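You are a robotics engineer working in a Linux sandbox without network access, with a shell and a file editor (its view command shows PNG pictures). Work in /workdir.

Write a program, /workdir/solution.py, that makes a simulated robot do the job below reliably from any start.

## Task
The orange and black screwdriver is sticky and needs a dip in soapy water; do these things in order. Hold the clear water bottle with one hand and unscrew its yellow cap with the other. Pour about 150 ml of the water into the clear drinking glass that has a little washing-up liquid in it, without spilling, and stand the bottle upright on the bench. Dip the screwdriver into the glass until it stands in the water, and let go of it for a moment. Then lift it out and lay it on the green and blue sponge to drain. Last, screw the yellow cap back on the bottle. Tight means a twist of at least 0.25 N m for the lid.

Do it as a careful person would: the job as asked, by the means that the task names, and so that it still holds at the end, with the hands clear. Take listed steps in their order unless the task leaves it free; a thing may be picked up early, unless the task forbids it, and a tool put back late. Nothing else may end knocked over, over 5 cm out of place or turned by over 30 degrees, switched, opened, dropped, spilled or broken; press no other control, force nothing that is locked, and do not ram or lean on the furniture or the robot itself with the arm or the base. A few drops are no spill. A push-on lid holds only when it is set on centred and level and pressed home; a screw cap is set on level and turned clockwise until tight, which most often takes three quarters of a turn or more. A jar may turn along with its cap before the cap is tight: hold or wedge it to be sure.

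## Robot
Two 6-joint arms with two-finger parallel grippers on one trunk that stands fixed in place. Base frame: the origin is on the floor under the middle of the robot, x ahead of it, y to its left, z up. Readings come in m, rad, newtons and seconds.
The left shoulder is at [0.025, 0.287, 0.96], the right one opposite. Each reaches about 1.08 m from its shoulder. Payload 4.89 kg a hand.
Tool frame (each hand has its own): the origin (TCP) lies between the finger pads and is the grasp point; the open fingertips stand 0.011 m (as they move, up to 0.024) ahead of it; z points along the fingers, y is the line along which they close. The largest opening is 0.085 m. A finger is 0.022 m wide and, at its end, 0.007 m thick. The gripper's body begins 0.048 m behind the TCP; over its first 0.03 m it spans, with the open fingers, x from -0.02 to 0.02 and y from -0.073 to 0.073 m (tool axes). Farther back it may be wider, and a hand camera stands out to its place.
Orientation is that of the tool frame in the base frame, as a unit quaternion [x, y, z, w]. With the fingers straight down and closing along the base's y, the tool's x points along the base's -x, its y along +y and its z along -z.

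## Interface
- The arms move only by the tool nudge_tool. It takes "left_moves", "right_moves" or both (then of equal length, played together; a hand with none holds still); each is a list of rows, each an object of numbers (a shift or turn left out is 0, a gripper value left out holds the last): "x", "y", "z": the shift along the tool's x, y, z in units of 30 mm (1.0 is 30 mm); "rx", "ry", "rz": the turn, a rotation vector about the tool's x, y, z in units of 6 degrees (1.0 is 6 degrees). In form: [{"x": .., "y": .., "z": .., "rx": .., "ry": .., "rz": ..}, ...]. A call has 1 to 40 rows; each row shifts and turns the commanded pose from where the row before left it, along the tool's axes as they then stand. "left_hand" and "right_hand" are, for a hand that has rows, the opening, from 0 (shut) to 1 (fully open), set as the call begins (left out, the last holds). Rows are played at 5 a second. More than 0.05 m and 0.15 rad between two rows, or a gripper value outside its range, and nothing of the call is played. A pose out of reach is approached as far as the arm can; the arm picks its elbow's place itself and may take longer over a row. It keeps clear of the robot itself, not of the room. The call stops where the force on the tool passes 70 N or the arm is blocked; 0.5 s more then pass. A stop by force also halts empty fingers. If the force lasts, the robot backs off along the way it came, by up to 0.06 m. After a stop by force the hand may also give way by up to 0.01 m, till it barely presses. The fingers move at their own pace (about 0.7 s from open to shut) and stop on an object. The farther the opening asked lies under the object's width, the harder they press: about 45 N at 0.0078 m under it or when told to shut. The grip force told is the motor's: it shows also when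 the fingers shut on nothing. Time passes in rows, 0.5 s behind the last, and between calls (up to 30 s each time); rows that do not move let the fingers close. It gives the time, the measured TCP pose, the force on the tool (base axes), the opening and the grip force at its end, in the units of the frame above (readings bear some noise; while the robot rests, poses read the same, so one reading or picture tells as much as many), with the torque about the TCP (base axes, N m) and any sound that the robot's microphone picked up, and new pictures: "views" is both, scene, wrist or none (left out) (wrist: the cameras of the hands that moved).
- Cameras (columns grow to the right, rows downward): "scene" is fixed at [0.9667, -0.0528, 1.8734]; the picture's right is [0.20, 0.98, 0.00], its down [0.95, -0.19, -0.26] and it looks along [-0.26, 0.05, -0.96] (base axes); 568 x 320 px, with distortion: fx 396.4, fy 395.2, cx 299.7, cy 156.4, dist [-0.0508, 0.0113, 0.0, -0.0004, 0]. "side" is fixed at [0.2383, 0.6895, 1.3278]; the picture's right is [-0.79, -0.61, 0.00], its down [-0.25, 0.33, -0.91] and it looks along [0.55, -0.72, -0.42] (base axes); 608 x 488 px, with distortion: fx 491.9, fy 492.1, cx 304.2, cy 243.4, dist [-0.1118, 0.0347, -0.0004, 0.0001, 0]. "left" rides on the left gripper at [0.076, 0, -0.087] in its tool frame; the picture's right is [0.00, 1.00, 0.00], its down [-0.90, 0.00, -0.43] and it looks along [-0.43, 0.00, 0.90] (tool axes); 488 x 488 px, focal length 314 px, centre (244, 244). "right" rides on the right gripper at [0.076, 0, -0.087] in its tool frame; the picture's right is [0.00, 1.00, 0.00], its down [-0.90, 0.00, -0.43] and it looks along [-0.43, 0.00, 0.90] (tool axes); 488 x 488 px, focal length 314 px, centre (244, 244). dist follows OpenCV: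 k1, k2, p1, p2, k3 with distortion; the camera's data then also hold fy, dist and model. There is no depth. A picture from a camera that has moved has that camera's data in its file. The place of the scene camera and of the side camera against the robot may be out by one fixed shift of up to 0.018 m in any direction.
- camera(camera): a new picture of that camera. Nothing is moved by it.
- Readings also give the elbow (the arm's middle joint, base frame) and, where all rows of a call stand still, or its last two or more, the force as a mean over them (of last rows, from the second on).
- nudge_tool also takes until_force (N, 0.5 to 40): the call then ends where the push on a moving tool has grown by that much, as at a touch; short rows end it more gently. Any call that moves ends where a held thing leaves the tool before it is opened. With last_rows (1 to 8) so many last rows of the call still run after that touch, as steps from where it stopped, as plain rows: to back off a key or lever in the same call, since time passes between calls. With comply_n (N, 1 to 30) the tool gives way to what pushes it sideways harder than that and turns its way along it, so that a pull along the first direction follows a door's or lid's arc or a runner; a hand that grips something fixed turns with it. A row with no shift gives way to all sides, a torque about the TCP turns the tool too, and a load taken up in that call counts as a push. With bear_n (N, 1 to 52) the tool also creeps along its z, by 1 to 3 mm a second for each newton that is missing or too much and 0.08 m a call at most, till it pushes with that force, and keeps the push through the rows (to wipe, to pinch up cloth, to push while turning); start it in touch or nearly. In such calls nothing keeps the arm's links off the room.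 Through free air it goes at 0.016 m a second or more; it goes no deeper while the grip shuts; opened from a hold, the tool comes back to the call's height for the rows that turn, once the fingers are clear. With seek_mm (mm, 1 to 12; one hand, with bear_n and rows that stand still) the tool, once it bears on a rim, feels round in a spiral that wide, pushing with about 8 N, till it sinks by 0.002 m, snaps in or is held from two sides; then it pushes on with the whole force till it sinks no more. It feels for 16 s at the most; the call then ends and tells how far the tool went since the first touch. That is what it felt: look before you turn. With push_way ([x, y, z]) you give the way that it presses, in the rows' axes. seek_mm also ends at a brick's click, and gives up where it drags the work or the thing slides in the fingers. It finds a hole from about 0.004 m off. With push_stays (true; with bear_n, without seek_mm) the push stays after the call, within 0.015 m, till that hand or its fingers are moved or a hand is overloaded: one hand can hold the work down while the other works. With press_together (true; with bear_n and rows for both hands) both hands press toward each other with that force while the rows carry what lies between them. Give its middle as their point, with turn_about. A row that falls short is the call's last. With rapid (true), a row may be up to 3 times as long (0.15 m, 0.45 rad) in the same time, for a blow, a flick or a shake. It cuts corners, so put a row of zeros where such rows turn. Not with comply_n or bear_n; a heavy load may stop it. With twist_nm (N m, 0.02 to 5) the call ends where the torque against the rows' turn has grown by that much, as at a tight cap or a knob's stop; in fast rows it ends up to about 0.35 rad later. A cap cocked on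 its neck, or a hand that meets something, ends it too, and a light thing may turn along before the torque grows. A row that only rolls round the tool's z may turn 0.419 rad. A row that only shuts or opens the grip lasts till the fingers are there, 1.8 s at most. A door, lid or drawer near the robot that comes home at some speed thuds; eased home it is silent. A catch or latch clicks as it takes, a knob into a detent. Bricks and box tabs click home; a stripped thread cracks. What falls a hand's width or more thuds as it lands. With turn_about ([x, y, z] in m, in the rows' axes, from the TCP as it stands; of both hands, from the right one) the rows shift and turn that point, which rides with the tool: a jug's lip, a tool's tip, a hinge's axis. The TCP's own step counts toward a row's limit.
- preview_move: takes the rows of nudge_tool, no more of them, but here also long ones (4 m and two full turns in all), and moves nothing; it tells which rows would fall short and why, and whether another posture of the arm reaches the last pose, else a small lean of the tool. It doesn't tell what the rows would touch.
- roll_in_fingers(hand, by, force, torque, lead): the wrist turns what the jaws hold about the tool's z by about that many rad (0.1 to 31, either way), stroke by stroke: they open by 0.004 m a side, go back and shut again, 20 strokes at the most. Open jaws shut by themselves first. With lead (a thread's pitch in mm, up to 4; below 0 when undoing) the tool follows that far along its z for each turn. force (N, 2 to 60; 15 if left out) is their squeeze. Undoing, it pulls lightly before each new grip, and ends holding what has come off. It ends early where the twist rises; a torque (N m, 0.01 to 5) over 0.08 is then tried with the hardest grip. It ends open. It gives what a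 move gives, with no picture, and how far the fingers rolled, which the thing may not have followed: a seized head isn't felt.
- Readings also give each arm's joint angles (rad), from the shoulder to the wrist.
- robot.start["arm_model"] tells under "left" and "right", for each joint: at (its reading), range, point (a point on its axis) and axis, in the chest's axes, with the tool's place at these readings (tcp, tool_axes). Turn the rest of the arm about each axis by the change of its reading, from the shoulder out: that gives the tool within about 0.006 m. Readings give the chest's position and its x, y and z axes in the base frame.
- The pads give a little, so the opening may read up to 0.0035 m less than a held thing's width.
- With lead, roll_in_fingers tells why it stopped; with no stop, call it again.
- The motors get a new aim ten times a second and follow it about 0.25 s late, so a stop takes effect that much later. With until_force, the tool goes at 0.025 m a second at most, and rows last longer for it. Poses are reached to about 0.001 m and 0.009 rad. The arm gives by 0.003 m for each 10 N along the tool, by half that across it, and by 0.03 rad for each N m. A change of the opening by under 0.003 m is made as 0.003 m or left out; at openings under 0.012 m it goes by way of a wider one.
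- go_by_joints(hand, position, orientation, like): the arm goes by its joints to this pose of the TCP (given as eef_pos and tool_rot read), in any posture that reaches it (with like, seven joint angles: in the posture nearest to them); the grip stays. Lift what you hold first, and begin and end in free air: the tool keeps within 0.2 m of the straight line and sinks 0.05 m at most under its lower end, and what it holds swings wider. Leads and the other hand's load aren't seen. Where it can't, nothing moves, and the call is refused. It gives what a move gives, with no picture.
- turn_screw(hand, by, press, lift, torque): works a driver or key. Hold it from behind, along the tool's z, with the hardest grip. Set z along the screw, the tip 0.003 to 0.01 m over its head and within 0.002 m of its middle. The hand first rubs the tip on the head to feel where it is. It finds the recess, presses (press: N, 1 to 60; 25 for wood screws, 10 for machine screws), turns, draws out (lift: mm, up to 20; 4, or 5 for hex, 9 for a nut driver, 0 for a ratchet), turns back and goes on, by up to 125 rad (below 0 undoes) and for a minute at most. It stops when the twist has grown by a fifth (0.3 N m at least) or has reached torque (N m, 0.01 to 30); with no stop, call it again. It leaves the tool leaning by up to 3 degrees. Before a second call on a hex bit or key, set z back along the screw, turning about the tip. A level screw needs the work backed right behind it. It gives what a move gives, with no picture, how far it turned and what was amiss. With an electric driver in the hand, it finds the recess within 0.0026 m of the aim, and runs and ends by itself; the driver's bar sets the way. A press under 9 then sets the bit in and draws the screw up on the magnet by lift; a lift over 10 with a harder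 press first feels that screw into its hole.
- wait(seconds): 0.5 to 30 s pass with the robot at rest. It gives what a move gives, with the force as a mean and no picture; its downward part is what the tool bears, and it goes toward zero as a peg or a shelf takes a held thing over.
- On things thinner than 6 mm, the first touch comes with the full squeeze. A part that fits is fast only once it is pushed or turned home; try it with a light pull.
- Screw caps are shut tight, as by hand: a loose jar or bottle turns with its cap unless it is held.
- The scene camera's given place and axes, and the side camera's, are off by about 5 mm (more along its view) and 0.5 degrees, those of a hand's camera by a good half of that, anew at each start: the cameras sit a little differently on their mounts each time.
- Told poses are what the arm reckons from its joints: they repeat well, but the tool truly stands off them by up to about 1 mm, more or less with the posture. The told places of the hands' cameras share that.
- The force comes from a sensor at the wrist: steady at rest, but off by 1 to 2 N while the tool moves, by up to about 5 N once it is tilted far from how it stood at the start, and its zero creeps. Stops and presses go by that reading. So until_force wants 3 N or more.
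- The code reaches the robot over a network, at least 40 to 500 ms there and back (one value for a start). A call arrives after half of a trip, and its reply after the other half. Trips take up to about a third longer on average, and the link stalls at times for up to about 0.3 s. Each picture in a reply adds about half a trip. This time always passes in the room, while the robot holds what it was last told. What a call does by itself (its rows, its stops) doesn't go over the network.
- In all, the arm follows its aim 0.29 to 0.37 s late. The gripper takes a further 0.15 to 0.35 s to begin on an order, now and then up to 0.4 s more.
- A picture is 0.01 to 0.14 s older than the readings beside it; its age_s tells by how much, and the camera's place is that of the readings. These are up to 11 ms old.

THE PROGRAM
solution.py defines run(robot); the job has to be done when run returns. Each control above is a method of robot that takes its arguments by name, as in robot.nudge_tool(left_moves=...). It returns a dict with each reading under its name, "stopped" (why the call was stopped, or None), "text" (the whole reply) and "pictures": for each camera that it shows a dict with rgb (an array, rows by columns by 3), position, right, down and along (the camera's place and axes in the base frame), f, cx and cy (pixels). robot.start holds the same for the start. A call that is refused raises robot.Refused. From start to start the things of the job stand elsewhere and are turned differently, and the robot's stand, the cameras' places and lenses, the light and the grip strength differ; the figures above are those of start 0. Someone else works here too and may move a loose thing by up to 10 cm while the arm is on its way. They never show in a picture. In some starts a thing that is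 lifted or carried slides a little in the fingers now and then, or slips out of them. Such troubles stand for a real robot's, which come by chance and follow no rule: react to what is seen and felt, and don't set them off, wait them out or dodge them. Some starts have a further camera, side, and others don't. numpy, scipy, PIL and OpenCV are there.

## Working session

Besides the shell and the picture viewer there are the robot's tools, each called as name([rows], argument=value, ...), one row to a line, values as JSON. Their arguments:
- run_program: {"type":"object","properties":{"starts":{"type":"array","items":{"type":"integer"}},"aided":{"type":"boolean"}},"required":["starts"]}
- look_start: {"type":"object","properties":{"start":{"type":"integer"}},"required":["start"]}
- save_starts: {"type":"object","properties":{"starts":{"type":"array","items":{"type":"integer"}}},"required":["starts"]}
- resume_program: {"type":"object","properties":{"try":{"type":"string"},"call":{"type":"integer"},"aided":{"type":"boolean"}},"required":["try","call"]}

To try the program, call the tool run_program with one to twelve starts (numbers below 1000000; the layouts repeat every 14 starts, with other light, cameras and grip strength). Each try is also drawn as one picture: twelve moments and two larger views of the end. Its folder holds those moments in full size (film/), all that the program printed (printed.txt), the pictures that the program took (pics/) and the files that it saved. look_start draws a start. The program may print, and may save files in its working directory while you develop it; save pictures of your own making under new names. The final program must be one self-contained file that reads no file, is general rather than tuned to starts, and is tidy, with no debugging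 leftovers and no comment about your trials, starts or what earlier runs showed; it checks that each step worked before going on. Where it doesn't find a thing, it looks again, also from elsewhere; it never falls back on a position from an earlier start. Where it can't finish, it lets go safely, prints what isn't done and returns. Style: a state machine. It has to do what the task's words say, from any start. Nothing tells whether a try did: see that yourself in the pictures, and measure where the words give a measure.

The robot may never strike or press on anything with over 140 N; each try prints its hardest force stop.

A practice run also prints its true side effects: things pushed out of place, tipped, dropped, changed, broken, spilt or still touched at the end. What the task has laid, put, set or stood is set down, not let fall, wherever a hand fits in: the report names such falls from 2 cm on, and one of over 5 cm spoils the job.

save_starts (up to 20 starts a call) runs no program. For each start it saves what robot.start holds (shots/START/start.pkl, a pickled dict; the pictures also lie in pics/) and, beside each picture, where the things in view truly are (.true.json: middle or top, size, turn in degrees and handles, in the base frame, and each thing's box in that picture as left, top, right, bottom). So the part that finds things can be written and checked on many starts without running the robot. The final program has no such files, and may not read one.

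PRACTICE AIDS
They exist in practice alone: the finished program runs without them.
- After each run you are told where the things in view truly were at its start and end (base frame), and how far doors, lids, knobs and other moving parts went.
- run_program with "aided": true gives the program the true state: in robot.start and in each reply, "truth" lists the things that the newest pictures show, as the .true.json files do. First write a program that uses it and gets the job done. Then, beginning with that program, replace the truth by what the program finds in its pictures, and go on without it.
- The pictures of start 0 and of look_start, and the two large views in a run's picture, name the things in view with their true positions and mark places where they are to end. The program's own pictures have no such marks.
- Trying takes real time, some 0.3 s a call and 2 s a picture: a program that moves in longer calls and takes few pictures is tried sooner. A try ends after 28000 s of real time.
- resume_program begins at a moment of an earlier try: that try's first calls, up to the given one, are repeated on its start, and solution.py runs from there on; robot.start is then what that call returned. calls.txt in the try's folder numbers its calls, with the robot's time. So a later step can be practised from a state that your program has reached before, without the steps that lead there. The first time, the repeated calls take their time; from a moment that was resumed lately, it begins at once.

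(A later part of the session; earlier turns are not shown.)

```bash
cd /workdir && cat src/2_sight.py
```

```text
# ---------------------------------------------------------------- sight

GRID_STEP, FAR = 0.004, 9.0
GRID = on_bench(np.stack(np.meshgrid(np.arange(0.4, 1.15, GRID_STEP), np.arange(-0.85, 0.85, GRID_STEP),
                                     indexing="ij"), axis=-1))


class View:
    """One picture as layers that tell how far each pixel has a colour, from 0 to 1.

    Colours count relative to the bench's, which takes out the light and the camera's cast.
    """

    def __init__(self, picture, placed, tint, screens):
        self.camera, self.place, self.axes = picture, place_of(placed), placed[:3, :3].T
        self.size = np.array(picture["rgb"].shape[1::-1])
        self.screen = self.depths_of(screens)
        logs = np.log(cv2.GaussianBlur(picture["rgb"].astype(np.float32), (0, 0), 0.7) + 6)
        red, blue, light = logs[..., 0] - logs[..., 1], logs[..., 2] - logs[..., 1], logs[..., 1]
        self.tint = tint or self._bench_tint(red, blue)
        red, blue = red - self.tint[0], blue - self.tint[1]
        wooden = (np.abs(red) < 0.05) & (np.abs(blue) < 0.08)
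        light = light - np.median(light[wooden] if wooden.any() else light)
        green = ramp(-red, 0.2, 0.5) * ramp(-blue, -0.15, 0.05)
        self.layers = {
            "red": red, "cool": blue, "shade": 2.0 * light,
            "bare": (wooden & (np.abs(light + 0.1) < 0.5)).astype(np.float32),
            "yellow": ramp(0.5 * light - blue, 0.15, 0.55) * ramp(red, 0.3, 0.2) * ramp(red, -0.35, -0.2),
            "orange": ramp(red, 0.08, 0.28) * ramp(red, 0.8, 0.6) * ramp(blue, -0.7, -0.45),
            "green": green, "dark": ramp(-light, 0.1, 1.0),
            "soap": ramp(blue - 0.5 * red, 0.04, 0.2) * ramp(red, -0.5, -0.3),
            "water": ramp(blue - 0.5 * red, 0.08, 0.3),
            "pale": ramp(np.maximum(blue, 0) - red, 0.08, 0.3),
            "black": np.maximum(ramp(-light, 0.1, 0.55) * ramp(blue - red, 0.0, 0.16), ramp(-light, 0.6, 1.0)) * (1 - green),
        }

    def depths_of(self, balls):
        """For each pixel, how far away the nearest of the spheres is that covers it."""
        depths = np.full(self.size[::-1], FAR, np.float32)
        local = (balls[:, :3] - self.place) @ self.axes.T
        for ball, radius in sorted(zip(local, balls[:, 3]), key=lambda pair: -pair[0][2]):
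            if ball[2] > 1.2 * radius and length(ball[:2]) < 2 * ball[2]:
                side = unit(np.cross(ball, [0.3, 1.0, 0.0]))
                circle = heading(around(16))[:, :2] @ [side, np.cross(unit(ball), side)]
                rim = self.project(self.place + (ball + radius * circle) @ self.axes)
                cv2.fillConvexPoly(depths, np.clip(rim, -3000, 3000).round().astype(np.int32), float(ball[2] - radius))
        return depths

    def screened(self, balls):
        """The same view, in which these spheres too hide what lies behind them."""
        view = copy.copy(self)
        view.screen = np.minimum(self.screen, self.depths_of(balls))
        return view

    def _bench_tint(self, red, blue):
        spots = GRID[(np.abs(GRID[..., 0] - 0.76) < 0.08) & (np.abs(GRID[..., 1]) < 0.55)]
        pixels = self.project(spots[self.sees(spots)])
        if len(pixels) < 50:
            return float(np.median(red)), float(np.median(blue))
        return tuple(float(np.median(self._pick(layer, pixels))) for layer in (red, blue))

    def depth(self, points):
        return (points - self.place) @ self.axes[2]

    def scale(self, point):
        """Pixels to the metre at that point."""
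        return self.camera["f"] / max(self.depth(point), 0.02)

    def project(self, points):
        local = (points - self.place) @ self.axes.T
        slope = np.clip(local[..., :2] / np.maximum(local[..., 2:], 1e-4), -30, 30)
        if "dist" in self.camera:
            k1, k2, _, _, k3 = self.camera["dist"]
            square = np.minimum(dot(slope, slope), 1.5)
            slope = slope * (1 + square * (k1 + square * (k2 + square * k3)))
        focal = [self.camera["f"], self.camera.get("fy", self.camera["f"])]
        return slope * focal + [self.camera["cx"] - 0.5, self.camera["cy"] - 0.5]

    @staticmethod
    def _pick(image, pixels, order=1):
        return ndimage.map_coordinates(image, [pixels[..., 1], pixels[..., 0]], order=order, mode="nearest")

    def sample(self, layer, pixels):
        return self._pick(self.layers[layer], pixels)

    def sees(self, points):
        """Which points lie in the picture and are not behind the robot."""
        pixels, depth = self.project(points), self.depth(points)
        inside = np.all((pixels > 2) & (pixels < self.size - 3), axis=-1) & (depth > 0.02)
        return inside & (depth < self._pick(self.screen, pixels, order=0))

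    def from_above(self, layer, height):
        """The layer as a map of the plane at that height over the bench."""
        points = GRID + height * UP
        return self.sample(layer, self.project(points)) * self.sees(points)

    def blobs(self, layer, height, radius, near, count=8, within=0.14):
        """Places at that height where a patch of the colour about that large stands out."""
        plan = self.from_above(layer, height)
        width = 0.65 * radius / GRID_STEP
        score = ndimage.gaussian_filter(plan, width) - ndimage.gaussian_filter(plan, 2 * width)
        peaks = (score == ndimage.maximum_filter(score, round(2 * width) + 1)) & (score > 0.04)
        if near is not None:
            peaks &= length(level(GRID - near)) < within
        return GRID[peaks][np.argsort(-score[peaks])[:count]]


# A mark is a stretch of a thing's outline: points in the thing's frame, their outward normals in
# the picture, the layer that shows it, and the width of the line if it is no edge but a line.
Mark = namedtuple("Mark", "layer points normals width", defaults=[0.0])
Sighting = namedtuple("Sighting", "pose quality distance")
SURE, FAMILIAR = 0.68, 0.2


def hoops(profile, count=32):
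    circle = heading(around(count))
    return np.vstack([radius * circle + along * UP for along, radius in profile])


def normals_of(tangents):
    return unit(tangents[:, ::-1] * [1, -1])


def normals_along(view, placed, line):
    return normals_of(np.gradient(view.project(apply(placed, line)), axis=0))


def outline(view, placed, cloud, count=48):
    """Points evenly spread round the silhouette of a convex cloud, and their normals."""
    pixels = view.project(apply(placed, cloud))
    loop = cv2.convexHull(pixels.astype(np.float32), returnPoints=False)[:, 0]
    loop = np.append(loop, loop[0])
    walked = np.concatenate([[0], np.cumsum(length(np.diff(pixels[loop], axis=0)))])
    at = np.linspace(0, walked[-1], count, endpoint=False)
    spread = np.stack([np.interp(at, walked, column) for column in np.hstack([cloud, pixels])[loop].T], axis=-1)
    normals = normals_of(np.roll(spread[:, 3:], -1, axis=0) - np.roll(spread[:, 3:], 1, axis=0))
    return spread[:, :3], normals * np.sign(dot(normals, spread[:, 3:] - spread[:, 3:].mean(axis=0)))


def solid(layer, cloud):
    """The marks of a convex thing of one colour."""
    return lambda view, placed: [Mark(layer, *outline(view, placed, cloud))]


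cap_marks = solid("yellow", hoops(CAP))
capped_marks = solid("yellow", hoops(np.vstack([RING, CAP + [CAP_SEAT, 0]])))
sponge_marks = solid("green", np.array(
    [np.sign(spoke) * (np.array([SPONGE_SIZE[0], SPONGE_SIZE[1], 0]) / 2 - 0.008) * [1, 1, 0] + 0.008 * spoke + z * UP
     for spoke in heading(around(16) + 0.2) for z in (SPONGE_SIZE[2] - 0.007, SPONGE_SIZE[2])]))


def ring_marks(view, placed):
    """The open bottle shows, from close by, by its mouth and the near half of the yellow ring under it."""
    if view.scale(place_of(placed) + MOUTH * placed[:3, 2]) < 650:
        return []
    facing = bearing(apply(np.linalg.inv(placed), view.place[None])[0])
    points, normals = outline(view, placed, hoops(RING))
    near = points @ heading(facing) > -0.004
    arc = 0.015 * heading(facing + np.linspace(-1.3, 1.3, 16)) + RING[:, 0].mean() * UP
    mouth = outline(view, placed, hoops([[MOUTH - 0.0005, LIP_RADIUS + 0.0005]]), 16)
    return [Mark("yellow", points[near], normals[near]), Mark("yellow", arc, normals_along(view, placed, arc), 0.004),
            Mark("shade", *mouth, 0.0015)]


def bottle_marks(neck_marks):
    """The standing bottle shows by its neck, backed up by its white and green label."""
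    def marks(view, placed):
        neck = neck_marks(view, placed)
        return neck and neck + [Mark("pale", *outline(view, placed, hoops(LABEL), 28))]
    return marks


def held_ring(view, thickness):
    """Where the foot of the yellow band round the held bottle's neck is, by the holding hand's camera.

    The band lies across the top of the picture: its width gives the distance, its ends the direction.
    """
    yellow = ndimage.binary_opening(view.layers["yellow"][:view.size[1] // 2] > 0.7, np.ones((7, 3)))
    labels, count = ndimage.label(cv2.morphologyEx(yellow.astype(np.uint8), cv2.MORPH_CLOSE, np.ones((1, 15))))
    for label in range(1, count + 1):
        rows, columns = np.nonzero(labels == label)
        width, middle = np.ptp(columns) + 1, (columns.min() + columns.max()) / 2
        depth = RING[0, 1] * math.hypot(1, 2 * view.camera["f"] / width)
        feet = [rows[columns == round(middle + side * 0.46 * width)].max(initial=0) for side in (-1, 1)]
        local = depth * np.array([middle - view.camera["cx"], np.mean(feet) - view.camera["cy"], 0]) / view.camera["f"]
        mean_thickness = len(rows) / width * depth / view.camera["f"]
        if 0.05 < depth < 0.115 and abs(local[0]) < 0.007 and mean_thickness < 1.6 * thickness:
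            return view.place + (local + depth * UP) @ view.axes
    return None


def liquid_column(surface):
    heights = np.array([GLASS_FLOOR, surface])
    return np.column_stack([heights, np.interp(heights, *GLASS_INSIDE.T)])


def liquid_layer(surface):
    return "soap" if surface < SOAP_LEVEL + 0.01 else "water"


def glass_marks(surface):
    """The glass shows by the blue liquid that reaches up to surface, and by its thin dark rim."""
    def marks(view, placed):
        rim = outline(view, placed, hoops([[GLASS_RIM - 0.001, GLASS_RADIUS]]), 32)
        liquid = outline(view, placed, hoops(liquid_column(surface)))
        return [Mark(liquid_layer(surface), *liquid), Mark("shade", *rim, 0.002)]
    return marks


def driver_marks(view, placed):
    points, normals = outline(view, placed, hoops(HANDLE, 24), 72)
    from_black = np.abs(points[:, 2] - np.mean(HANDLE_BANDS)) - np.ptp(HANDLE_BANDS) / 2
    marks = [Mark(layer, points[part], normals[part])
             for layer, part in (("orange", from_black > 0.002), ("black", from_black < -0.004))]
    forward = unit(np.diff(view.project(apply(placed, np.array([0 * UP, 0.1 * UP]))), axis=0))
    facing = bearing(apply(np.linalg.inv(placed), view.place[None])[0])
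    for along, sign in zip(HANDLE_BANDS, (1, -1)):
        arc = np.interp(along, *HANDLE.T) * heading(facing + np.linspace(-0.9, 0.9, 7)) + along * UP
        marks.append(Mark("orange", arc, np.repeat(sign * forward, len(arc), axis=0)))
    shaft = np.linspace(0.115, DRIVER_LENGTH - 0.004, 16)[:, None] * UP
    return marks + [Mark("shade", shaft, normals_along(view, placed, shaft), 0.006)]


def finger_marks(view, placed):
    """Edges of the open fingers' dark pads, as the hand's own camera sees them."""
    edges = np.array([[[.0125, .0425, -.024], [.0125, .0425, .004]], [[.007, .0425, .01], [-.006, .0425, .01]],
                      [[-.011, .0425, .005], [-.011, .0425, -.024]], [[.011, .0485, -.0276], [.011, .0445, -.0276]]])
    lines = [np.linspace(*edge, 8) for edge in np.vstack([edges[:, ::-1], edges * [1, -1, 1]])]
    return [Mark("dark", line, normals_along(view, placed, line)) for line in lines]


def trace(view, placed, mark, reach):
    """Where across the mark, within reach, the picture shows it: offsets in pixels, and strengths."""
    points = apply(placed, mark.points)
    scale = view.scale(points.mean(axis=0))
    span = 2.0 + reach * scale
    offsets = np.linspace(-span, span, 2 * min(20, math.ceil(1.5 * span)) + 1)
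    pixels = view.project(points)[:, None] + offsets[:, None] * mark.normals[:, None]

    def across(shift):
        return view.sample(mark.layer, pixels + shift * mark.normals[:, None])

    if mark.width:
        half = max(0.8, mark.width * scale / 2)
        core = np.stack([across(part * half) for part in (-0.5, 0.0, 0.5)])
        response = 1.5 * np.minimum(*(np.abs(core - across(side * (half + 2))).mean(axis=0) for side in (-1, 1)))
    else:
        half = max(2.0, 0.25 * span)
        response = (across(-half) + across(-half / 2) - across(half / 2) - across(half)) / 2
    best = np.argmax(response * (1 - 0.3 * np.abs(offsets) / span), axis=1)[:, None]
    strength = np.take_along_axis(response, best, axis=1)
    weights = np.maximum(response - 0.7 * strength, 0) * (np.abs(offsets - offsets[best]) <= 2 * half) + 1e-9
    return (weights * offsets).sum(axis=1) / weights.sum(axis=1), strength[:, 0]


def fit(views, marks_of, guess, moves, reaches=(0.014, 0.008, 0.004, 0.004), trust=0.02):
    """Shift and turn a thing from its guessed pose until its marks lie on the pictures' edges.

    Each row of moves is a way in which it is free: a shift and a turn about its origin, in the
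    base's axes. The quality is the share of the marks in view that the pictures bear out.
    """
    def posed(amounts):
        shift, turn = np.split(amounts @ moves, 2)
        axes = Rotation.from_rotvec(turn).as_matrix() @ guess[:3, :3]
        return pose(place_of(guess) + shift, axes[:, 2], axes[:, 0])

    amounts = np.zeros(len(moves))
    for reach in reaches:
        placed, rows, total = posed(amounts), [], 0
        nudged = np.stack([posed(amounts + 1e-4 * way) for way in np.eye(len(moves))])
        for view in views:
            for mark in marks_of(view, placed):
                total += len(mark.points)
                seen = view.sees(apply(placed, mark.points))
                if not seen.any():
                    continue
                mark = mark._replace(points=mark.points[seen], normals=mark.normals[seen])
                scale = view.scale(place_of(placed))
                offsets, strengths = trace(view, placed, mark, reach)
                flow = view.project(apply(nudged, mark.points)) - view.project(apply(placed, mark.points))
                slopes = dot(flow, mark.normals)[..., 0].T / 1e-4
                spread = np.full(len(offsets), 0.7 + reach * scale / 4)
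                rows.append(np.column_stack([offsets, strengths, spread, slopes]))
        if sum(map(len, rows)) <= 0.3 * total / len(views):
            return Sighting(guess, 0.0, math.inf)
        rows = np.vstack(rows)
        (offsets, strengths, spread), slopes = rows[:, :3].T, rows[:, 3:]
        change = np.zeros(len(moves))
        for _ in range(6):
            weights = ramp(strengths, 0.2, 0.6) / (spread ** 2 + (offsets - slopes @ change) ** 2)
            stiffness = np.eye(len(moves)) / trust ** 2
            change = np.linalg.solve(slopes.T * weights @ slopes + stiffness,
                                     slopes.T * weights @ offsets - stiffness @ amounts)
        amounts = amounts + change
    agreed = ramp(strengths, 0.12, 0.35) * ramp(np.abs(offsets - slopes @ change) / spread, 2.2, 1.4)
    quality = agreed.sum() / max(len(agreed), 0.6 * total / len(views))
    placed = posed(amounts)
    return Sighting(placed, quality, min(length(place_of(placed) - view.place) for view in views))


def shifts(*ways):
    return np.array([np.concatenate([way, np.zeros(3)]) for way in ways])


def turns(*ways):
    """Turns, sized so that a unit moves a point 0.1 m from the origin as far as a unit shift."""
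    return np.array([np.concatenate([np.zeros(3), 10 * way]) for way in ways])


SLIDING = shifts(AHEAD, np.cross(UP, AHEAD))
SLIDING_AND_TURNING = np.vstack([SLIDING, turns(UP)])
LEANING = np.vstack([SLIDING, shifts(0.3 * UP), turns(AHEAD, np.cross(UP, AHEAD))])


def upright(place, yaw=0.0):
    return pose(on_bench(place), UP, heading(yaw))


def lying(place, yaw, along):
    """The screwdriver as it lies on something flat, with the point that far along it at the place."""
    axis = unit(heading(yaw) - LYING_SLOPE * UP)
    return pose(place - along * axis, axis, -UP)


def round_guesses(layer, height, radius):
    return lambda view, near: [upright(spot) for spot in view.blobs(layer, height, radius, near)]


def sponge_guesses(view, near):
    return [upright(spot, yaw) for spot in view.blobs("green", SPONGE_SIZE[2], 0.035, near, 3) for yaw in around(8)[:4]]


def lying_driver_guesses(height):
    """Any two orange patches as far apart as the handle's ends, with black between them."""
    def guesses(view, near):
        found = []
        patches = view.blobs("orange", height, 0.012, near, count=14, within=0.24) + height * UP
        for rear, front in itertools.permutations(patches, 2):
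            middle = (rear + front) / 2
            if abs(length(front - rear) - 0.085) < 0.016 and view.sample("black", view.project(middle[None])) > 0.25:
                found.append(lying(middle, bearing(front - rear), 0.051))
        return found
    return guesses


def locate(views, guesses, marks_of, moves, last=None):
    """The pose that the pictures bear out best, or None.

    If the last known pose is given, look only near it, and take less proof that the thing is still there.
    """
    near = None if last is None else place_of(last)

    def sighted(view, guess):
        sighting = fit([view], marks_of, guess, moves)
        familiar = last is not None and length(place_of(sighting.pose) - near) < 0.025
        return sighting._replace(quality=sighting.quality + FAMILIAR * familiar)

    sightings = [[sighted(view, guess) for guess in guesses(view, near) + [last] if guess is not None] for view in views]

    def backers(sighting):
        for view, others in zip(views, sightings):
            alike = [other for other in others if length(place_of(other.pose - sighting.pose)) < 0.05]
            if alike:
                yield view, max(alike, key=lambda other: other.quality)

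    good = [sighting for each in sightings for sighting in each if sighting.quality > SURE]
    if not good:
        return None
    best = max(good, key=lambda sighting: sum(max(0.0, other.quality - 0.45) for _, other in backers(sighting)))
    witnesses = [(view, other) for view, other in backers(best) if other.quality > SURE - 0.1]
    best = max((other for _, other in witnesses), key=lambda other: (other.quality - 0.4) / other.distance)
    close = [view for view, other in witnesses if other.distance < 1.6 * best.distance]
    return fit(close, marks_of, best.pose, moves).pose if len(close) > 1 else best.pose


def water_level(before, after, glass, level_before):
    """How high the water stands: up to where the glass's far wall has changed its colour."""
    heights = np.arange(level_before, GLASS_RIM - 0.008, 0.0005)
    arc = heading(bearing(place_of(glass) - after.place) + np.linspace(-1.2, 1.2, 25))
    wall = place_of(glass) + np.interp(heights, *GLASS_INSIDE.T)[:, None, None] * arc + heights[:, None, None] * UP
    red, cool = (after.sample(layer, after.project(wall)) - before.sample(layer, before.project(wall))
                 for layer in ("red", "cool"))
    changed = ramp(np.hypot(red, cool), 0.05, 0.22).mean(axis=1)
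    return heights[np.argmax(np.cumsum(changed - 0.45))]


def front_edge(views):
    """The x at which the bench's wood gives way to the redder floor, on the robot's side."""
    steps = np.zeros(len(GRID) - 6)
    for view in views:
        seen = view.sees(GRID) & (np.abs(GRID[..., 1]) < 0.55)
        red, bare = view.from_above("red", 0.0), view.from_above("bare", 0.0)
        rise = np.clip(red[:-6] - red[6:], -0.05, 0.08) * bare[6:] * (seen[:-6] & seen[6:])
        steps += rise.sum(axis=1)
    return GRID[3 + np.argmax(ndimage.uniform_filter1d(steps, 5)), 0, 0]


def clutter_heights(views, things, top=0.11):
    """How high other things may stand at each place: no higher than where bare wood shows behind."""
    balls = np.vstack([carried(placed, balls_along(PROFILES[name], 0.008)) + [0, 0, 0, 0.004] if name in PROFILES
                       else [[*place_of(placed) + 0.016 * UP, 0.06]] for name, placed in things.items()])
    for view in views:
        view.layers["known"] = (view.depths_of(balls) < FAR).astype(np.float32)
        view.layers["unknown"] = 1 - view.layers["known"]
    filled, heights = np.ones(GRID.shape[:2], bool), np.zeros(GRID.shape[:2])
    for height in np.arange(8) * top / 8:
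        bare, known, unknown = (np.max([view.from_above(layer, height) for view in views], axis=0)
                                for layer in ("bare", "known", "unknown"))
        filled &= (bare < 0.9) & ((unknown > 0.5) | (known < 0.5))
        heights += top / 8 * ndimage.binary_opening(ndimage.binary_closing(filled), np.ones((3, 3)))
    return heights


class Eyes:
    """Takes the pictures, and keeps each camera's tint and its true pose on what carries it."""

    def __init__(self, rig):
        self.rig = rig
        self.tints, self.mounts = {}, {}

    def view(self, camera):
        picture = self.rig.picture(camera)
        carrier = next((arm.pose for arm in self.rig.arms if arm.name == camera), np.eye(4))
        told = pose(*(np.array(picture[name]) for name in ("position", "along", "right")))
        mount = self.mounts.setdefault(camera, np.linalg.inv(carrier) @ told)
        screens = np.vstack([arm.balls(arm.joints, arm.opening, None) for arm in self.rig.arms])
        view = View(dict(picture, name=camera), carrier @ mount, self.tints.get(camera), screens)
        self.tints[camera] = view.tint
        return view

    def correct(self, camera, views, shift):
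        """Note, also in the views that it took, that the camera sits off by this shift on its carrier."""
        for view in views:
            view.place = view.place + shift @ self.mounts[camera][:3, :3] @ view.axes
        self.mounts[camera] = moved(self.mounts[camera], shift)

    def calibrate(self, camera, views):
        """Find a hand camera's place from its open fingers, which alone stay dark in all its views."""
        views = [view for view in views if view.camera["name"] == camera]
        if views:
            picture = dict(views[0].camera, rgb=np.max([view.camera["rgb"] for view in views], axis=0))
            backlit = View(picture, self.mounts[camera], self.tints[camera], NO_BALLS)
            fingers = fit([backlit], finger_marks, np.eye(4), shifts(*np.eye(3)), (0.008, 0.004, 0.002, 0.001))
            if fingers.quality > 0.5:
                return self.correct(camera, views, -place_of(fingers.pose))
        raise Setback(f"the {camera} camera does not show its fingers")
```

```bash
cd /workdir && cat src/3_bench.py src/dev.py; cat t_fake.py
```

```text
# ---------------------------------------------------------------- the bench and the planner

VOXEL = 2 * GRID_STEP
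Plan = namedtuple("Plan", "risk arm flipped path index balls")


def posts_of(name, placed):
    """Upright cylinders (x, y, top, radius) that cover a thing."""
    if name == "sponge":
        tops = apply(placed, np.array([[x, 0.0, SPONGE_SIZE[2]] for x in (-0.02, 0.02)]))
        return np.column_stack([tops, [0.038, 0.038]])
    profile = PROFILES[name]
    along = np.linspace(0, profile[-1, 0], math.ceil(profile[-1, 0] / 0.02) + 1)
    radii = np.interp(along, *profile.T)
    tops = apply(placed, np.outer(along, UP)) + np.outer(radii, UP) * length(level(placed[:3, 2]))
    return np.column_stack([tops, radii])


def gaps_to_posts(balls, posts):
    beside = np.hypot(balls[..., 0, None] - posts[:, 0], balls[..., 1, None] - posts[:, 1]) - posts[:, 3]
    above = balls[..., 2, None] - posts[:, 2]
    outside = np.hypot(np.maximum(beside, 0), np.maximum(above, 0))
    return (outside + np.minimum(np.maximum(beside, above), 0)).min(axis=-1) - balls[..., 3]


def hazard(gaps):
    """A cost for passing this close to something."""
    return np.where(gaps > -0.004, np.exp(-np.maximum(gaps, -0.004) / 0.008), math.inf)


def shunning(balls, others):
    """For each candidate's spheres, a bounded cost for coming close to the others."""
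    return np.minimum(hazard(gaps_between(balls, others).min(axis=-1) - 0.015), 5.0)


def safest(plans):
    return min((plan for plan in plans if plan is not None), key=lambda plan: plan.risk, default=None)


class Bench:
    """What stands where, and which ways that leaves open for an arm."""

    def __init__(self, rig):
        self.rig = rig
        self.things = {}
        self.edge = None
        self.room = None
        self.failures = [np.eye(4)]  # tool poses at which a step has gone wrong

    def chart(self, views):
        """Find the front edge, and how far each place is from the things that the job leaves alone."""
        self.edge = front_edge(views)
        heights = clutter_heights(views, self.things) * (GRID[..., 0] > self.edge + 0.015)
        heights = ndimage.maximum_filter(heights, 2)[1::2, 1::2]
        free = heights[..., None] < (np.arange(40) + 0.5) * VOXEL
        self.room = (ndimage.distance_transform_edt(free) - 0.5) * VOXEL

    @contextmanager
    def supposing(self, name, placed):
        """Plan as if the thing were in that pose, or with None as if it had been picked up."""
        before = dict(self.things)
        self.things.pop(name, None)
        if placed is not None:
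            self.things[name] = placed
        try:
            yield
        finally:
            self.things.clear()
            self.things.update(before)

    def spots(self, step=0.04):
        """Places on the front part of the bench."""
        return on_bench(list(itertools.product(self.edge + np.arange(0.055, 0.3, step), np.arange(-0.52, 0.5, step))))

    def gaps(self, balls, near=()):
        """The room round each sphere. The fingers and what they hold may touch what is named in near."""
        gaps = np.full(balls.shape[:-1], 1.0)
        if self.room is not None:
            cells = (balls[..., :3] - GRID[0, 0] - VOXEL / 4) / VOXEL
            gaps = ndimage.map_coordinates(self.room, np.moveaxis(cells, -1, 0), order=1, mode="nearest") - balls[..., 3]
        rooms = {name: gaps_to_posts(balls, posts_of(name, placed)) for name, placed in self.things.items()}
        rooms["bench"] = balls[..., 2] - balls[..., 3] - BENCH
        for name, room in rooms.items():
            part = slice(FIRST_PAD if name in near else None)
            gaps[..., part] = np.minimum(gaps[..., part], room[..., part])
        return gaps

    def plan(self, arm, flipped, paths, opening, load=None, near=(), others=None, costs=0.0):
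        """The least risky of the paths, or None. Others are spheres to shun in place of the other arm."""
        joints = arm.solve(paths, flipped)
        freedom = arm.freedom(joints).min(axis=1)
        jumps = np.abs(np.diff(joints, axis=1)).max(axis=(1, 2), initial=0)
        usable = np.flatnonzero((freedom > 0) & (jumps < 1.8) & np.isfinite(costs))
        if not len(usable):
            return None
        others = self.rig.other(arm).balls_now() if others is None else others
        balls = arm.balls(joints[usable], opening, load)
        gaps = np.minimum(self.gaps(balls, near), gaps_between(balls, others) - 0.015)
        from_failures = np.abs((paths[usable, :, None] - self.failures) * [1, 1, 1, 6]).max(axis=(3, 4))
        risks = (hazard(gaps.min(axis=1)).sum(axis=1) + 2 * np.exp(-freedom[usable] / 0.01)
                 + 1.5 * (from_failures < 0.3).any(axis=(1, 2))
                 + 0.02 * np.abs(joints[usable, 0] - arm.joints).sum(axis=1)
                 + np.broadcast_to(costs, len(paths))[usable])
        best = np.argmin(risks)
        if math.isinf(risks[best]):
            return None
        return Plan(risks[best], arm, flipped, paths[usable[best]], usable[best], balls[best].reshape(-1, 4))

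    def route(self, arm, goal, near=()):
        """Poses that lead to the goal: up and back as far as is needed, across, and down again."""
        def detours(end):
            inward = unit(level(arm.base - place_of(end)))
            return moved(end, np.array([lift * UP + pull * inward for pull in (0, 0.12)
                                        for lift in (0, 0.05, 0.12, 0.24)]))

        ways = course(arm.pose, detours(arm.pose)[:, None], detours(goal)[None], goal).reshape(-1, 4, 4, 4)
        shares = np.concatenate([np.linspace(0, 1, 5)[1:], np.linspace(1, 2, 21)[1:], np.linspace(2, 3, 5)[1:]])
        blend = np.maximum(0, 1 - np.abs(shares[:, None] - np.arange(4)))
        joints = arm.solve(ways, arm.flipped)
        reachable = np.isfinite(joints).all(axis=(1, 2))
        turned, _ = arm.frames(blend @ joints[reachable])
        paths = moved(turned, blend @ place_of(ways[reachable]) - place_of(turned))
        joints = arm.solve(paths, arm.flipped)
        smooth = (arm.freedom(joints) > -0.005).all(axis=1) & (np.abs(np.diff(joints, axis=1)) < 0.7).all(axis=(1, 2))
        if not smooth.any():
            raise Setback(f"the {arm.name} hand cannot reach its goal")
        paths, balls = paths[smooth], arm.balls(joints[smooth], arm.opening, arm.load)

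        def room_of(spheres):
            return np.minimum(self.gaps(spheres, near), gaps_between(spheres, self.rig.other(arm).balls_now()) - 0.015)

        gaps = room_of(balls)
        places = place_of(paths)
        steps = length(np.diff(places, axis=1, prepend=np.tile(place_of(arm.pose), (len(paths), 1, 1))))
        over_floor = 0.0 if arm.load is None else ramp(self.edge - places[..., 0], -0.06, -0.02)
        costs = (steps * (1 + 2 * over_floor) + 20 * (steps + 0.005) * np.exp(-gaps / 0.01).sum(axis=2)).sum(axis=1)
        best = np.argmin(costs)
        if (gaps[best] < np.minimum(room_of(arm.balls_now()), gaps[best, -1]).clip(max=0) - 0.004).any():
            raise Setback(f"there is no free way for the {arm.name} hand")
        return paths[best]


# Paths for each kind of move. Those named after a thing are poses of that thing, not of the tool.

HOLD_HEIGHT, CAP_GRIP_HEIGHT = 0.095, 0.0245
ENTERING_LEAN, RESTING_LEAN, SPINS = 15 * DEG, 23 * DEG, 16
BOTTLE_GRIP = np.linalg.inv(pose(HOLD_HEIGHT * UP, AHEAD, UP))
CAP_GRIP = np.linalg.inv(pose(CAP_GRIP_HEIGHT * UP, -UP, AHEAD))


def spun(placed, angles):
    """The poses of a round thing turned about its own axis."""
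    return placed @ pose(np.zeros(3), UP, heading(angles))


def holding(poses, grip):
    """The tool's poses for a thing's poses."""
    return poses @ np.linalg.inv(grip)


def side_approach(tool):
    """The hand comes in high, so that its camera looks down on the bottle's neck."""
    return course(raised(backed(tool, 0.13), 0.15), raised(backed(tool, 0.055), 0.1), tool)


def cap_approach(place):
    """From above, with half a turn on the way, so that the camera sees the place from both sides."""
    yaws = around(8)[:, None] + np.array([0, 0.5, 1, 1]) * math.pi
    heights = CAP_GRIP_HEIGHT + np.array([0.06, 0.06, 0.06, 0.0])
    return pose(place + np.outer(heights, UP), -UP, heading(yaws))


def cap_pick(place):
    tools = holding(upright(place, around(12)), CAP_GRIP)
    return course(raised(tools, 0.12), raised(tools, 0.035), tools)


def driver_grips():
    """Ways to hold the handle such that the fingertips clear what it lies on, each with a cost."""
    for along, tilt, side in itertools.product((0.052, 0.066), np.array([-45, -25, 0, 25, 45]) * DEG, (1, -1)):
        way = np.array([math.cos(tilt), 0.0, math.sin(tilt)])
        depth = FINGERTIP - (HANDLE_RADIUS - 0.003 - FINGER_WIDTH / 2 * abs(math.sin(tilt))) / math.cos(tilt)
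        cost = 0.8 * tilt ** 2 + 20 * abs(along - DRIVER_BALANCE)
        yield cost, np.linalg.inv(pose(along * UP - depth * way, way, side * UP))


def driver_in_glass(glass, lean):
    """Standing on its tip and leaning by that angle, toward each side in turn."""
    sides = heading(around(12))
    axes = -math.cos(lean) * UP - math.sin(lean) * sides
    tips = place_of(glass) + GLASS_FLOOR * UP - 0.057 * lean * sides
    return axis_pose(tips - DRIVER_LENGTH * axes, axes)


def driver_into(glass):
    """Tip first down to the floor, leaning nearly as it will when it rests on the rim."""
    standing = spun(driver_in_glass(glass, ENTERING_LEAN)[:, None], around(SPINS)).reshape(-1, 4, 4)
    return course(backed(standing, 0.135), backed(standing, 0.06), standing)


def driver_onto(places, yaws):
    """Level, with its balance over the place; first aside, from where the hand's camera sees the place."""
    resting = lying(places[:, None] + (HANDLE_RADIUS - 0.002) * UP, yaws, DRIVER_BALANCE + 0.014).reshape(-1, 4, 4)
    aside = moved(resting, np.array([0.07, -0.07])[:, None, None] * resting[:, :3, 1] + 0.11 * UP)
    return course(aside, raised(resting, 0.035), resting).reshape(-1, 3, 4, 4)


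def bottle_pouring(glass, way, side, tilts):
    """The bottle leaning toward way by each of the tilts, its lip as low over the glass as is safe."""
    tilts = np.asarray(tilts, float)[:, None]
    short = 0.008 + 0.11 * ramp(-tilts, -FIRST_TILT, 0.0)
    along = np.linspace(0, MOUTH, 60)
    back, bulge = along - MOUTH, np.interp(along, *BOTTLE.T) - LIP_RADIUS
    ahead, up = back * np.sin(tilts) + bulge * np.cos(tilts), back * np.cos(tilts) - bulge * np.sin(tilts)
    floor = 0.02 + (GLASS_RIM - 0.008) * ramp(ahead - short, -GLASS_RADIUS - 0.025, -GLASS_RADIUS - 0.012)
    lips = place_of(glass) - short * way + (floor - up).max(axis=1, keepdims=True) * UP
    axes, undersides = np.sin(tilts) * way + np.cos(tilts) * UP, np.cos(tilts) * way - np.sin(tilts) * UP
    return pose(lips - MOUTH * axes - LIP_RADIUS * undersides, axes, side * np.cross(UP, way))


def viewpoints(target, distance, pitches):
    """Tool poses from which the hand's camera looks at the target, from all round, either way up."""
    yaws, pitches, ups = (each.ravel()[:, None] for each in np.meshgrid(around(24), pitches, (1, -1)))
    alongs = heading(yaws[:, 0]) * np.cos(pitches) - np.sin(pitches) * UP
    mount = pose(CAMERA_PLACE, np.array([-math.sin(CAMERA_TILT), 0.0, math.cos(CAMERA_TILT)]), AHEAD)
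    return holding(pose(target - distance * alongs, alongs, ups * UP), mount), alongs


def bottle_capacity(tilts):
    """How much the bottle keeps at each tilt."""
    along = np.arange(0.002, MOUTH, 0.002)[:, None]
    radii, across = np.interp(along, *BOTTLE.T) - 0.001, np.arange(-0.032, 0.032, 0.0005)
    cells = 2 * np.sqrt(np.maximum(radii ** 2 - across ** 2, 0)) * 0.002 * 0.0005 * 1e6
    return np.array([cells[(along - MOUTH) * math.cos(tilt) < (across - LIP_RADIUS) * math.sin(tilt)].sum()
                     for tilt in tilts])


def glass_volume(surface):
    """How much the glass holds between the soap's level and that height."""
    low, high = np.interp([SOAP_LEVEL, surface], *GLASS_INSIDE.T)
    return 1e6 * math.pi * (surface - SOAP_LEVEL) * (low ** 2 + low * high + high ** 2) / 3


# ---- development hooks (not part of the final program)
import pickle, time, traceback
np.set_printoptions(precision=4, suppress=True, linewidth=200)
STOP_AT = None
LOG = []
TRUE = {}
KEY = {"bottle": "water bottle", "glass": "drinking glass", "driver": "cross screwdriver", "sponge": "sponge", "cap": "lid"}
MID = {"bottle": 0.1065, "glass": 0.055, "driver": 0.102, "sponge": 0.016, "cap": 0.0065}
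FILE = open("log.txt", "w")
JOB = []
def log(*a):
    print(*a, file=FILE, flush=True)
_print = print
def print(*a, **k):
    _print(*a, **k)
    if "file" not in k: _print(*a, file=FILE, flush=True)
NCALL = [0]
class Spy:
    def __init__(s, robot): s.r = robot; s.start = robot.start; s.Refused = robot.Refused
    def __getattr__(s, name):
        def f(**k):
            NCALL[0] += 1
            rep = getattr(s.r, name)(**k)
            if name == "camera":
                TRUE.clear()
                for t in rep.get("truth", []): TRUE[t["name"]] = t
                return rep
            h = k.get("hand") or ("left" if "left_moves" in k else "right")
            log(f"   #{NCALL[0]} t={rep['t']:.1f} {name} {h}", {a: (len(b) if isinstance(b, list) else b) for a, b in k.items() if a not in ("hand","position","orientation","like")},
                np.round(rep[h + "_eef_pos"], 4), "F", np.round(rep[h + "_wrist_force"], 1), "w", rep[h + "_grip_width"], rep["stopped"] or "")
            if name == "roll_in_fingers": log("      ", {a: rep[a] for a in rep if a in ("fingers rolled", "strokes")}, rep[h + "_ft_torque"], rep["left_ft_torque"], rep["left_wrist_force"])
            extra = [l for l in rep["text"].split("\n") if any(w in l.lower() for w in ("sound", "heard", "short", "thud", "crack", "click"))]
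            if extra: log("      TEXT", extra)
            return rep
        return f
_view = Eyes.view
def view(self, camera):
    v = _view(self, camera)
    j = JOB[0]
    LOG.append(dict(camera=camera, cam={k: x for k, x in v.camera.items() if k != "rgb"}, tint=v.tint, truth=dict(TRUE), things=dict(j.things),
                    screens=np.vstack([a.balls(a.joints, a.opening, None) for a in self.rig.arms]), state=j.next_state().name, surface=j.surface,
                    arms=[(a.pose, a.opening, a.load and tuple(a.load)) for a in self.rig.arms], capped=j.capped, rest=j.driver_rest, mounts=dict(self.mounts)))
    off = []
    for n, P, held in [(n, P, 0) for n, P in j.things.items()] + [(a.load.name, a.held_pose(), 1) for a in self.rig.arms if a.load]:
        t = TRUE.get(KEY[n])
        if t:
            d = place_of(P) + MID[n] * P[:3, 2] - t["centre"]
            if length(d) > (0.004 if held else 0.008): off.append(f"OFF {'held ' * held}{n} {np.round(d * 1000)} tilt {t.get('tilt')} vs {math.acos(min(1, abs(P[2, 2]))) / DEG:.0f}")
    log(f"   view {len(LOG) - 1} {camera}", *off)
    pickle.dump(LOG, open("views.pkl", "wb"))
    return v
Eyes.view = view
def error(name, P):
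    t = TRUE.get(KEY[name])
    if not t: return ""
    if name == "bottle" and t["tilt"] > 3: pass
    c = place_of(P) + {"bottle": 0.1065, "glass": 0.055, "driver": 0.102, "sponge": 0.016, "cap": 0.0065}[name] * P[:3, 2]
    return f"err {np.round((c - t['centre']) * 1000, 1)} tilt {t.get('tilt')}"
_locate = locate
def locate(views, guesses, marks, moves, last=None):
    P = _locate(views, guesses, marks, moves, last)
    if P is not None: log("   locate q", [round(float(fit([v], marks, P, moves).quality), 2) for v in views])
    return P
_spot = Job.spot
def spot(self, name, views):
    b = self.things[name]; P = _spot(self, name, views)
    log("   spot", name, place_of(P), "moved", np.round(place_of(P - b) * 1000, 1), error(name, P))
    return P
Job.spot = spot
_neck = Job.sight_neck
def sight_neck(self):
    P = _neck(self); log("   neck", error("bottle", P)); return P
Job.sight_neck = sight_neck
_inspect = Job.inspect
def inspect(self, arm, views=()):
    b = arm.held_pose(); ok = _inspect(self, arm, views); P = arm.held_pose()
    log("   inspect", arm.load.name, ok, "moved", np.round(place_of(P - b) * 1000, 1), "deg", round(float(strides(np.stack([b, P]))[1][0] / DEG), 1), "before", error(arm.load.name, b), "after", error(arm.load.name, P))
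    return ok
Job.inspect = inspect
_level = water_level
def water_level(*a):
    h = _level(*a); log(f"   level {h:.4f} ml {glass_volume(h):.0f} tilt {math.acos(min(1, JOB[0].holder.held_pose()[2, 2])) / DEG:.1f}"); return h
_next = Job.next_state
class Stop(Exception): pass
def run(robot):
    job = Job(Spy(robot)); JOB.append(job)
    for st in State:
        if hasattr(job, st.value):
            def wrap(f=getattr(job, st.value), st=st):
                if st.name == STOP_AT: raise Stop
                try: f()
                finally:
                    pickle.dump(dict(n=NCALL[0], job={k: v for k, v in job.__dict__.items() if k in ("missing","driver_rest","surface","capped","opened","poured","stood","dipped","jammed","turned","crowded","overviews","steady","tight","clear")}, things=job.things, edge=job.bench.edge,
                                     room=None if job.bench.room is None else job.bench.room.astype(np.float16), tints=job.eyes.tints, mounts=job.eyes.mounts, loads=[a.load and tuple(a.load) for a in job.rig.arms]), open(f"state{NCALL[0]}.pkl", "wb"))
                    log(f" after {st.name} #{NCALL[0]} cpu {time.process_time():.0f}", {n: place_of(P)[:2].round(3).tolist() for n, P in job.things.items()})
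            setattr(job, st.value, wrap)
    if RESUME:
        s = pickle.loads(RESUME); job.__dict__.update(s["job"]); job.things.update(s["things"]); job.bench.edge = s["edge"]; job.bench.room = s["room"].astype(float)
        job.eyes.tints, job.eyes.mounts = s["tints"], s["mounts"]
        for a, l in zip(job.rig.arms, s["loads"]): a.load = l and Load(*l)
        NCALL[0] = s["n"]
    try: job.run()
    except Stop: pass
    except Exception: print(traceback.format_exc())
RESUME = None
"""kinematic dry run: t_fake.py [-v] [-p seed] layouts..."""
import sol,io,contextlib,traceback
from dv import *
class Refused(Exception): pass
class Fake:
    Refused=Refused
    def __init__(s,st):
        s.start=pickle.load(open(f'shots/{st}/start.pkl','rb')); s.arms={h:Arm(h,s.start) for h in('left','right')}; s.t=0; s.width=0; s.mingap=(9,''); s.job=None
    def reply(s,stopped=None):
        r={'stopped':stopped}
        for h,a in s.arms.items():
            r.update({h+'_eef_pos':place_of(a.pose),h+'_tool_rot':Rotation.from_matrix(a.pose[:3,:3]).as_quat(),h+'_joint angles':np.insert(a.joints,2,0),h+'_grip_width':a.opening,h+'_wrist_force':[0,0,0],h+'_ft_torque':[0,0,0]})
        return r
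    def nudge_tool(s,**k):
        for h,a in s.arms.items():
            if h+'_hand' in k: a.opening=k[h+'_hand']*0.085 or s.width
            rows=k.get(h+'_moves',[]); assert len(rows)<=40
            for r in rows:
                d=np.array([r.get(n,0) for n in 'xyz'])*0.03; w=np.array([r.get('r'+n,0) for n in 'xyz'])*6*DEG
                assert length(d)<=0.05 and length(w)<=0.15,(d,w)
                D=np.eye(4); D[:3,:3]=Rotation.from_rotvec(w).as_matrix(); D[:3,3]=d
                q=a.solve(a.pose@D,a.flipped)
                if not np.isfinite(q).all() or np.abs(q-a.joints).max()>1 or (q<a.limits[:,0]).any() or (q>a.limits[:,1]).any(): return s.reply()
                a.pose=a.pose@D; a.joints=q; s.t+=0.2
        s.t+=0.8
        return s.reply()
    def wait(s,seconds): s.t+=seconds; return s.reply()
    def go_by_joints(s,hand,position,orientation,like):
        a=s.arms[hand]; a.joints=np.delete(like,2); a.flipped=a.joints[4]<0; a.pose=a.frames(a.joints)[0]; s.t+=6; return s.reply()
    def roll_in_fingers(s,hand,by,**k):
        s.arms[hand].opening=0.0316; return dict(s.reply('it has come off rose to the torque'),**{'fingers rolled':4.2})
class V: pass
class J(Job):
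    def survey(s):
        for a in s.rig.arms: s.park(a)
        S=pickle.load(open(sorted(glob.glob(survey_run(s.st)+'/state*.pkl'))[-1],'rb')); T=truth(s.st)
        s.things.update(S['things']); s.bench.chart([v for v,m in load(survey_run(s.st))[-5:-1]])
        for n in s.things: s.things[n]=true_pose(n,T[KEY[n]])
        s.things['driver']=moved(s.things['driver'],(BENCH+HANDLE_RADIUS-s.things['driver'][2,3])*UP)
        if s.seed:
            rng=np.random.default_rng(s.seed*100+s.st); n=list(s.things)[(s.seed+s.st)%4]; P=s.things.pop(n)
            for _ in range(200):
                Q=moved(P,heading(rng.uniform(0,7))*rng.uniform(0.05,0.1)); po=posts_of(n,Q); b=po.copy(); b[:,2]=BENCH+0.005; b=b[:6] if n=='driver' else b
                if s.bench.gaps(np.vstack([b]*1)+[0,0,0.0,0],['bench']).min()>-9 and min(gaps_to_posts(b,posts_of(m,R)).min() for m,R in s.things.items())>0.025 and b[:,0].min()>s.bench.edge+0.03 and np.abs(b[:,1]+0.02).max()<0.6:
                    cells=(b[:,:3]-GRID[0,0])/VOXEL
                    if (ndimage.map_coordinates(s.bench.room,cells.T,order=1,mode='nearest')-b[:,3]).min()>0.01: P=Q; break
            s.things[n]=P; s.note=f'{n}->{place_of(P)[:2].round(2)}'
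    def glance(s): pass
    def spot(s,n,views):
        if n=='driver' and s.driver_rest=='glass':
            a=s.things[n][:3,2]; l=-unit(level(a)); ax=-math.cos(24*DEG)*UP-math.sin(24*DEG)*l
            if a[2]<-0.95: s.things[n]=axis_pose(place_of(s.things['glass'])+GLASS_FLOOR*UP-0.024*l-DRIVER_LENGTH*ax,ax)
        return s.things[n]
    def inspect(s,*a,**k): return True
    def unmoved(s,*a): return True
    def sight_neck(s): return s.holder.held_pose()
    def grasp(s,arm,name,width,opening): s.rig.robot.width=width; return super().grasp(arm,name,width,opening)
    def set_down(s,arm,goal,way=-UP,force=4): s.rig.follow(arm,goal)
def one(st,seed,verbose):
    f=Fake(st); j=J(f); j.st=st; j.seed=seed; j.note=''
    j.eyes.view=lambda c:V(); j.eyes.correct=lambda *a:None
    sol.water_level=lambda b,a,g,k:(j.surface if j.holder.held_pose()[2,2]>0.33 else j.surface+0.0105)
    risks=[]; op=Bench.plan
    og=j.go
    def go(arm,goal,flipped=None,near=()):
        og(arm,goal,flipped,near)
        if verbose: print(f'   go {arm.name} {"F" if arm.flipped else "P"}',place_of(goal),'z',goal[:3,2].round(2),'x',goal[:3,0].round(2))
    j.go=go
    opl=j.plan
    def plan(*a,**k):
        try: p=opl(*a,**k)
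        except Setback:
            if verbose and not getattr(j,'told',0):
                j.told=1; print('  why',{n:place_of(P)[:2] for n,P in j.things.items()})
                for fl in (False,True): why(j.bench,a[0],fl,a[1],a[2],a[0].load,k.get('near',()),k.get('others'))
            raise
        risks.append(f'{j.next_state().name[:4]}{p.risk:.1f}'); return p
    j.plan=plan
    opt=j.plan_transfer
    def pt(rest,goal):
        t=opt(rest,goal)
        if j.next_state() is State.TAKE_DRIVER: risks.append(f'[{goal[:2]} '+(f'{t.pick.arm.name[0]}{"F" if t.pick.flipped else "P"} b{math.degrees(math.asin(t.grip[2,2])):.0f}{"+" if t.grip[0,2]>0 else "-"} {t.pick.risk:.1f}+{t.place.risk:.1f}]' if t else 'None]'))
        return t
    j.plan_transfer=pt
    out=io.StringIO(); t0=time.time()
    with contextlib.redirect_stdout(sys.stdout if verbose else out):
        try: j.run()
        except Exception: print('setback',traceback.format_exc()[-900:])
    L=out.getvalue().split('\n')
    print(st,j.note,'OK' if j.clear else 'FAIL',f't{f.t:.0f} cpu{time.time()-t0:.0f}',' '.join(risks),*[f'\n    {L[i-1]} {l}' for i,l in enumerate(L) if 'setback' in l or 'Error' in l or 'File' in l][:6])
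if __name__=='__main__':
    a=sys.argv[1:]; v='-v' in a; a=[x for x in a if x!='-v']; seed=0
    if a and a[0]=='-p': seed=int(a[1]); a=a[2:]
    for st in map(int,a or range(14)): one(st,seed,v)
```

```bash
cd /workdir && cat t_hb.py t_hb4.py corpus.py slides.py; ls runs | tr '\n' ' '; python3 slides.py runs/021_start120 runs/021_start123 | head -80
```

```text
from corpus import *
def held_cases(runs):
    for r in runs:
        L=metas(r); idx=[i for i,m in enumerate(L) if m['camera']=='left' and m['arms'][0][2] and m['arms'][0][2][0]=='bottle' and 'water bottle' in m['truth']]
        for v,m in load(r,idx):
            P=m['arms'][0][0]@m['arms'][0][2][1]; t=m['truth']['water bottle']
            yield r,v,m,P,moved(P,np.array(t['centre'])-place_of(P)-MID['bottle']*P[:3,2])
if __name__=='__main__':
    ims=[]
    for s,ks in ((109,(0,2)),(118,(0,)),(116,(0,4,9))):
        C=list(held_cases([f'runs/020_start{s}']))
        for k in ks:
            r,v,m,P,T=C[k]; im=np.ascontiguousarray(v.camera['rgb'][...,::-1]).copy()
            for mk in held_bottle_marks(v,T):
                for p in v.project(apply(T,mk.points)): cv2.circle(im,tuple(int(x) for x in p),1,(0,0,255),-1)
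            ims.append(im)
    mont(ims,3,'v/hb.png',1.0)
from t_hb import *
from multiprocessing import Pool
def work(r):
    out=[]
    for n,(r,v,m,P,T) in enumerate(list(held_cases([r]))):
        A=m['arms'][0][0]; t=m['truth']['water bottle']; c=apply(np.linalg.inv(A),np.array([t['centre']]))[0]; slide=(0.2015-HOLD_H-0.095-c[0])*1000
        g=held_ring(v,0.0045+m['capped']*.013); q=np.full(3,np.nan) if g is None else apply(np.linalg.inv(A),g[None])[0]
        d=q-c; out.append((int(r[-3:]),m['i'],slide,*(q*1000),length(d)*1000-90.5,math.degrees(math.atan2(d[2],d[0])),t['tilt'],math.degrees(math.acos(A[2,0]))))
    return out
HOLD_H=float(sys.argv[1])
if __name__=='__main__':
    a=np.array(sum(Pool(4).map(work,sys.argv[2:]),[]))
    np.set_printoptions(precision=1); b=a[a[:,2]<8]; print(len(b),'no slide: seen',np.isfinite(b[:,3]).sum()); print(a[a[:,2]>=8][::2]); b=b[np.isfinite(b[:,3])]
    if len(b): print('min',b.min(0),'\nmean',b.mean(0),'\nmax',b.max(0))
"""cases(runs): every spot() call of aided runs, as (run, name, [(View,meta)])"""
from dv import *
import re
def calls(r):
    out=[]; pend=[]; fresh=True
    for l in open(r+'/log.txt').read().split('\n'):
        w=l.split()
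        if not w: continue
        if w[0]=='view':
            if fresh: pend=[]
            pend.append(int(w[1])); fresh=False
        elif w[0]=='spot': out.append((w[1],list(pend))); fresh=True
        elif 'is not to be seen' in l: out.append((w[2],list(pend))); fresh=True
        elif w[0]!='locate': fresh=True
    return out
def stub(m):
    j=Job.__new__(Job); j.things=dict(m['things']); j.surface=m['surface']; j.capped=m['capped']; j.driver_rest=m['rest']; j.missing={}
    class Rg: pass
    j.rig=Rg(); j.rig.arms=[]
    for (P,o,l),n in zip(m['arms'],('left','right')):
        a=Arm.__new__(Arm); a.name=n; a.pose=P; a.opening=o; a.load=l and Load(*l); j.rig.arms.append(a)
    j.holder,j.capper=j.rig.arms
    return j
MID = {"bottle": 0.1065, "glass": 0.055, "driver": 0.102, "sponge": 0.016, "cap": 0.0065}
def true_of(name,ms):
    for m in ms[::-1]:
        if KEY[name] in m['truth']: return m['truth'][KEY[name]]
def tpose(name,t):
    if name=='driver':
        c=np.array(t['centre']); a=unit(c-np.array(t['handles'][0])); return axis_pose(c-0.102*a,a)
    return true_pose(name,t)
def err(name,P,t): return (place_of(P)+MID[name]*P[:3,2]-t['centre'])*1000
def cases(runs,names=None):
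    for r in runs:
        C=[c for c in calls(r) if names is None or c[0] in names]; need=sorted({i for c in C for i in c[1]})
        V={m['i']:(v,m) for v,m in load(r,need)}
        for name,idx in C:
            vs=[V[i] for i in idx if V[i][1]['camera']!='scene']
            t=true_of(name,[m for v,m in vs])
            if t and name in vs[-1][1]['things']: yield r,name,vs,t
from corpus import *
for r in sys.argv[1:]:
    prev={}; 
    for i,m in enumerate(metas(r)):
        for k,(P,o,l) in enumerate(m['arms']):
            if not l: prev.pop(k,None); continue
            t=m['truth'].get(KEY[l[0]])
            if not t: continue
            c=apply(np.linalg.inv(P),np.array([t['centre']]))[0]*1000
            if k in prev and prev[k][0]==l[0] and length(c-prev[k][1])>3.5: print(r[-8:],i,m['state'],l[0],(c-prev[k][1]).round(0),'gravity',(-P[2,:3]).round(1))
            if k not in prev and l[0]!='bottle':
                d=c-(place_of(l[1])+MID[l[0]]*l[1][:3,2])*1000
                if length(d)>(7 if l[0]=='driver' else 3.5): print(r[-8:],i,m['state'],l[0],'first',d.round(0))
            prev[k]=(l[0],c)
002_start9 003_start9 004_start9 005_start9 006_start9 007_start0 007_start1 007_start11 007_start13 007_start4 007_start5 007_start6 007_start8 008_start0 008_start1 008_start2 008_start3 009_start10 009_start11 009_start12 009_start13 009_start4 009_start5 009_start6 009_start7 009_start8 009_start9 010_start10 010_start12 010_start2 010_start9 011_start10 011_start12 011_start2 011_start9 012_start100 012_start101 012_start102 012_start103 012_start104 012_start105 012_start106 012_start107 013_start101 014_start101 015_start101 016_start101 017_start101 018_start101 019_start101 020_start108 020_start109 020_start110 020_start111 020_start112 020_start113 020_start114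 020_start115 020_start116 020_start117 020_start118 020_start119 021_start111 021_start119 021_start120 021_start121 021_start122 021_start123 021_start124 021_start125 021_start126 021_start127 021_start128 021_start129 start120 13 POUR bottle [-16.   0.  -3.] gravity [-1.  0. -0.]
start120 15 POUR bottle [-5. -1.  0.] gravity [-0.8 -0.6  0. ]
start120 27 POUR bottle [-7.  1. -3.] gravity [-0.2 -1.   0. ]
start120 37 POUR bottle [ 0.  0. -4.] gravity [-0.2 -1.   0. ]
start120 42 STAND_BOTTLE bottle [ 3. -1. -4.] gravity [-1.  0.  0.]
```

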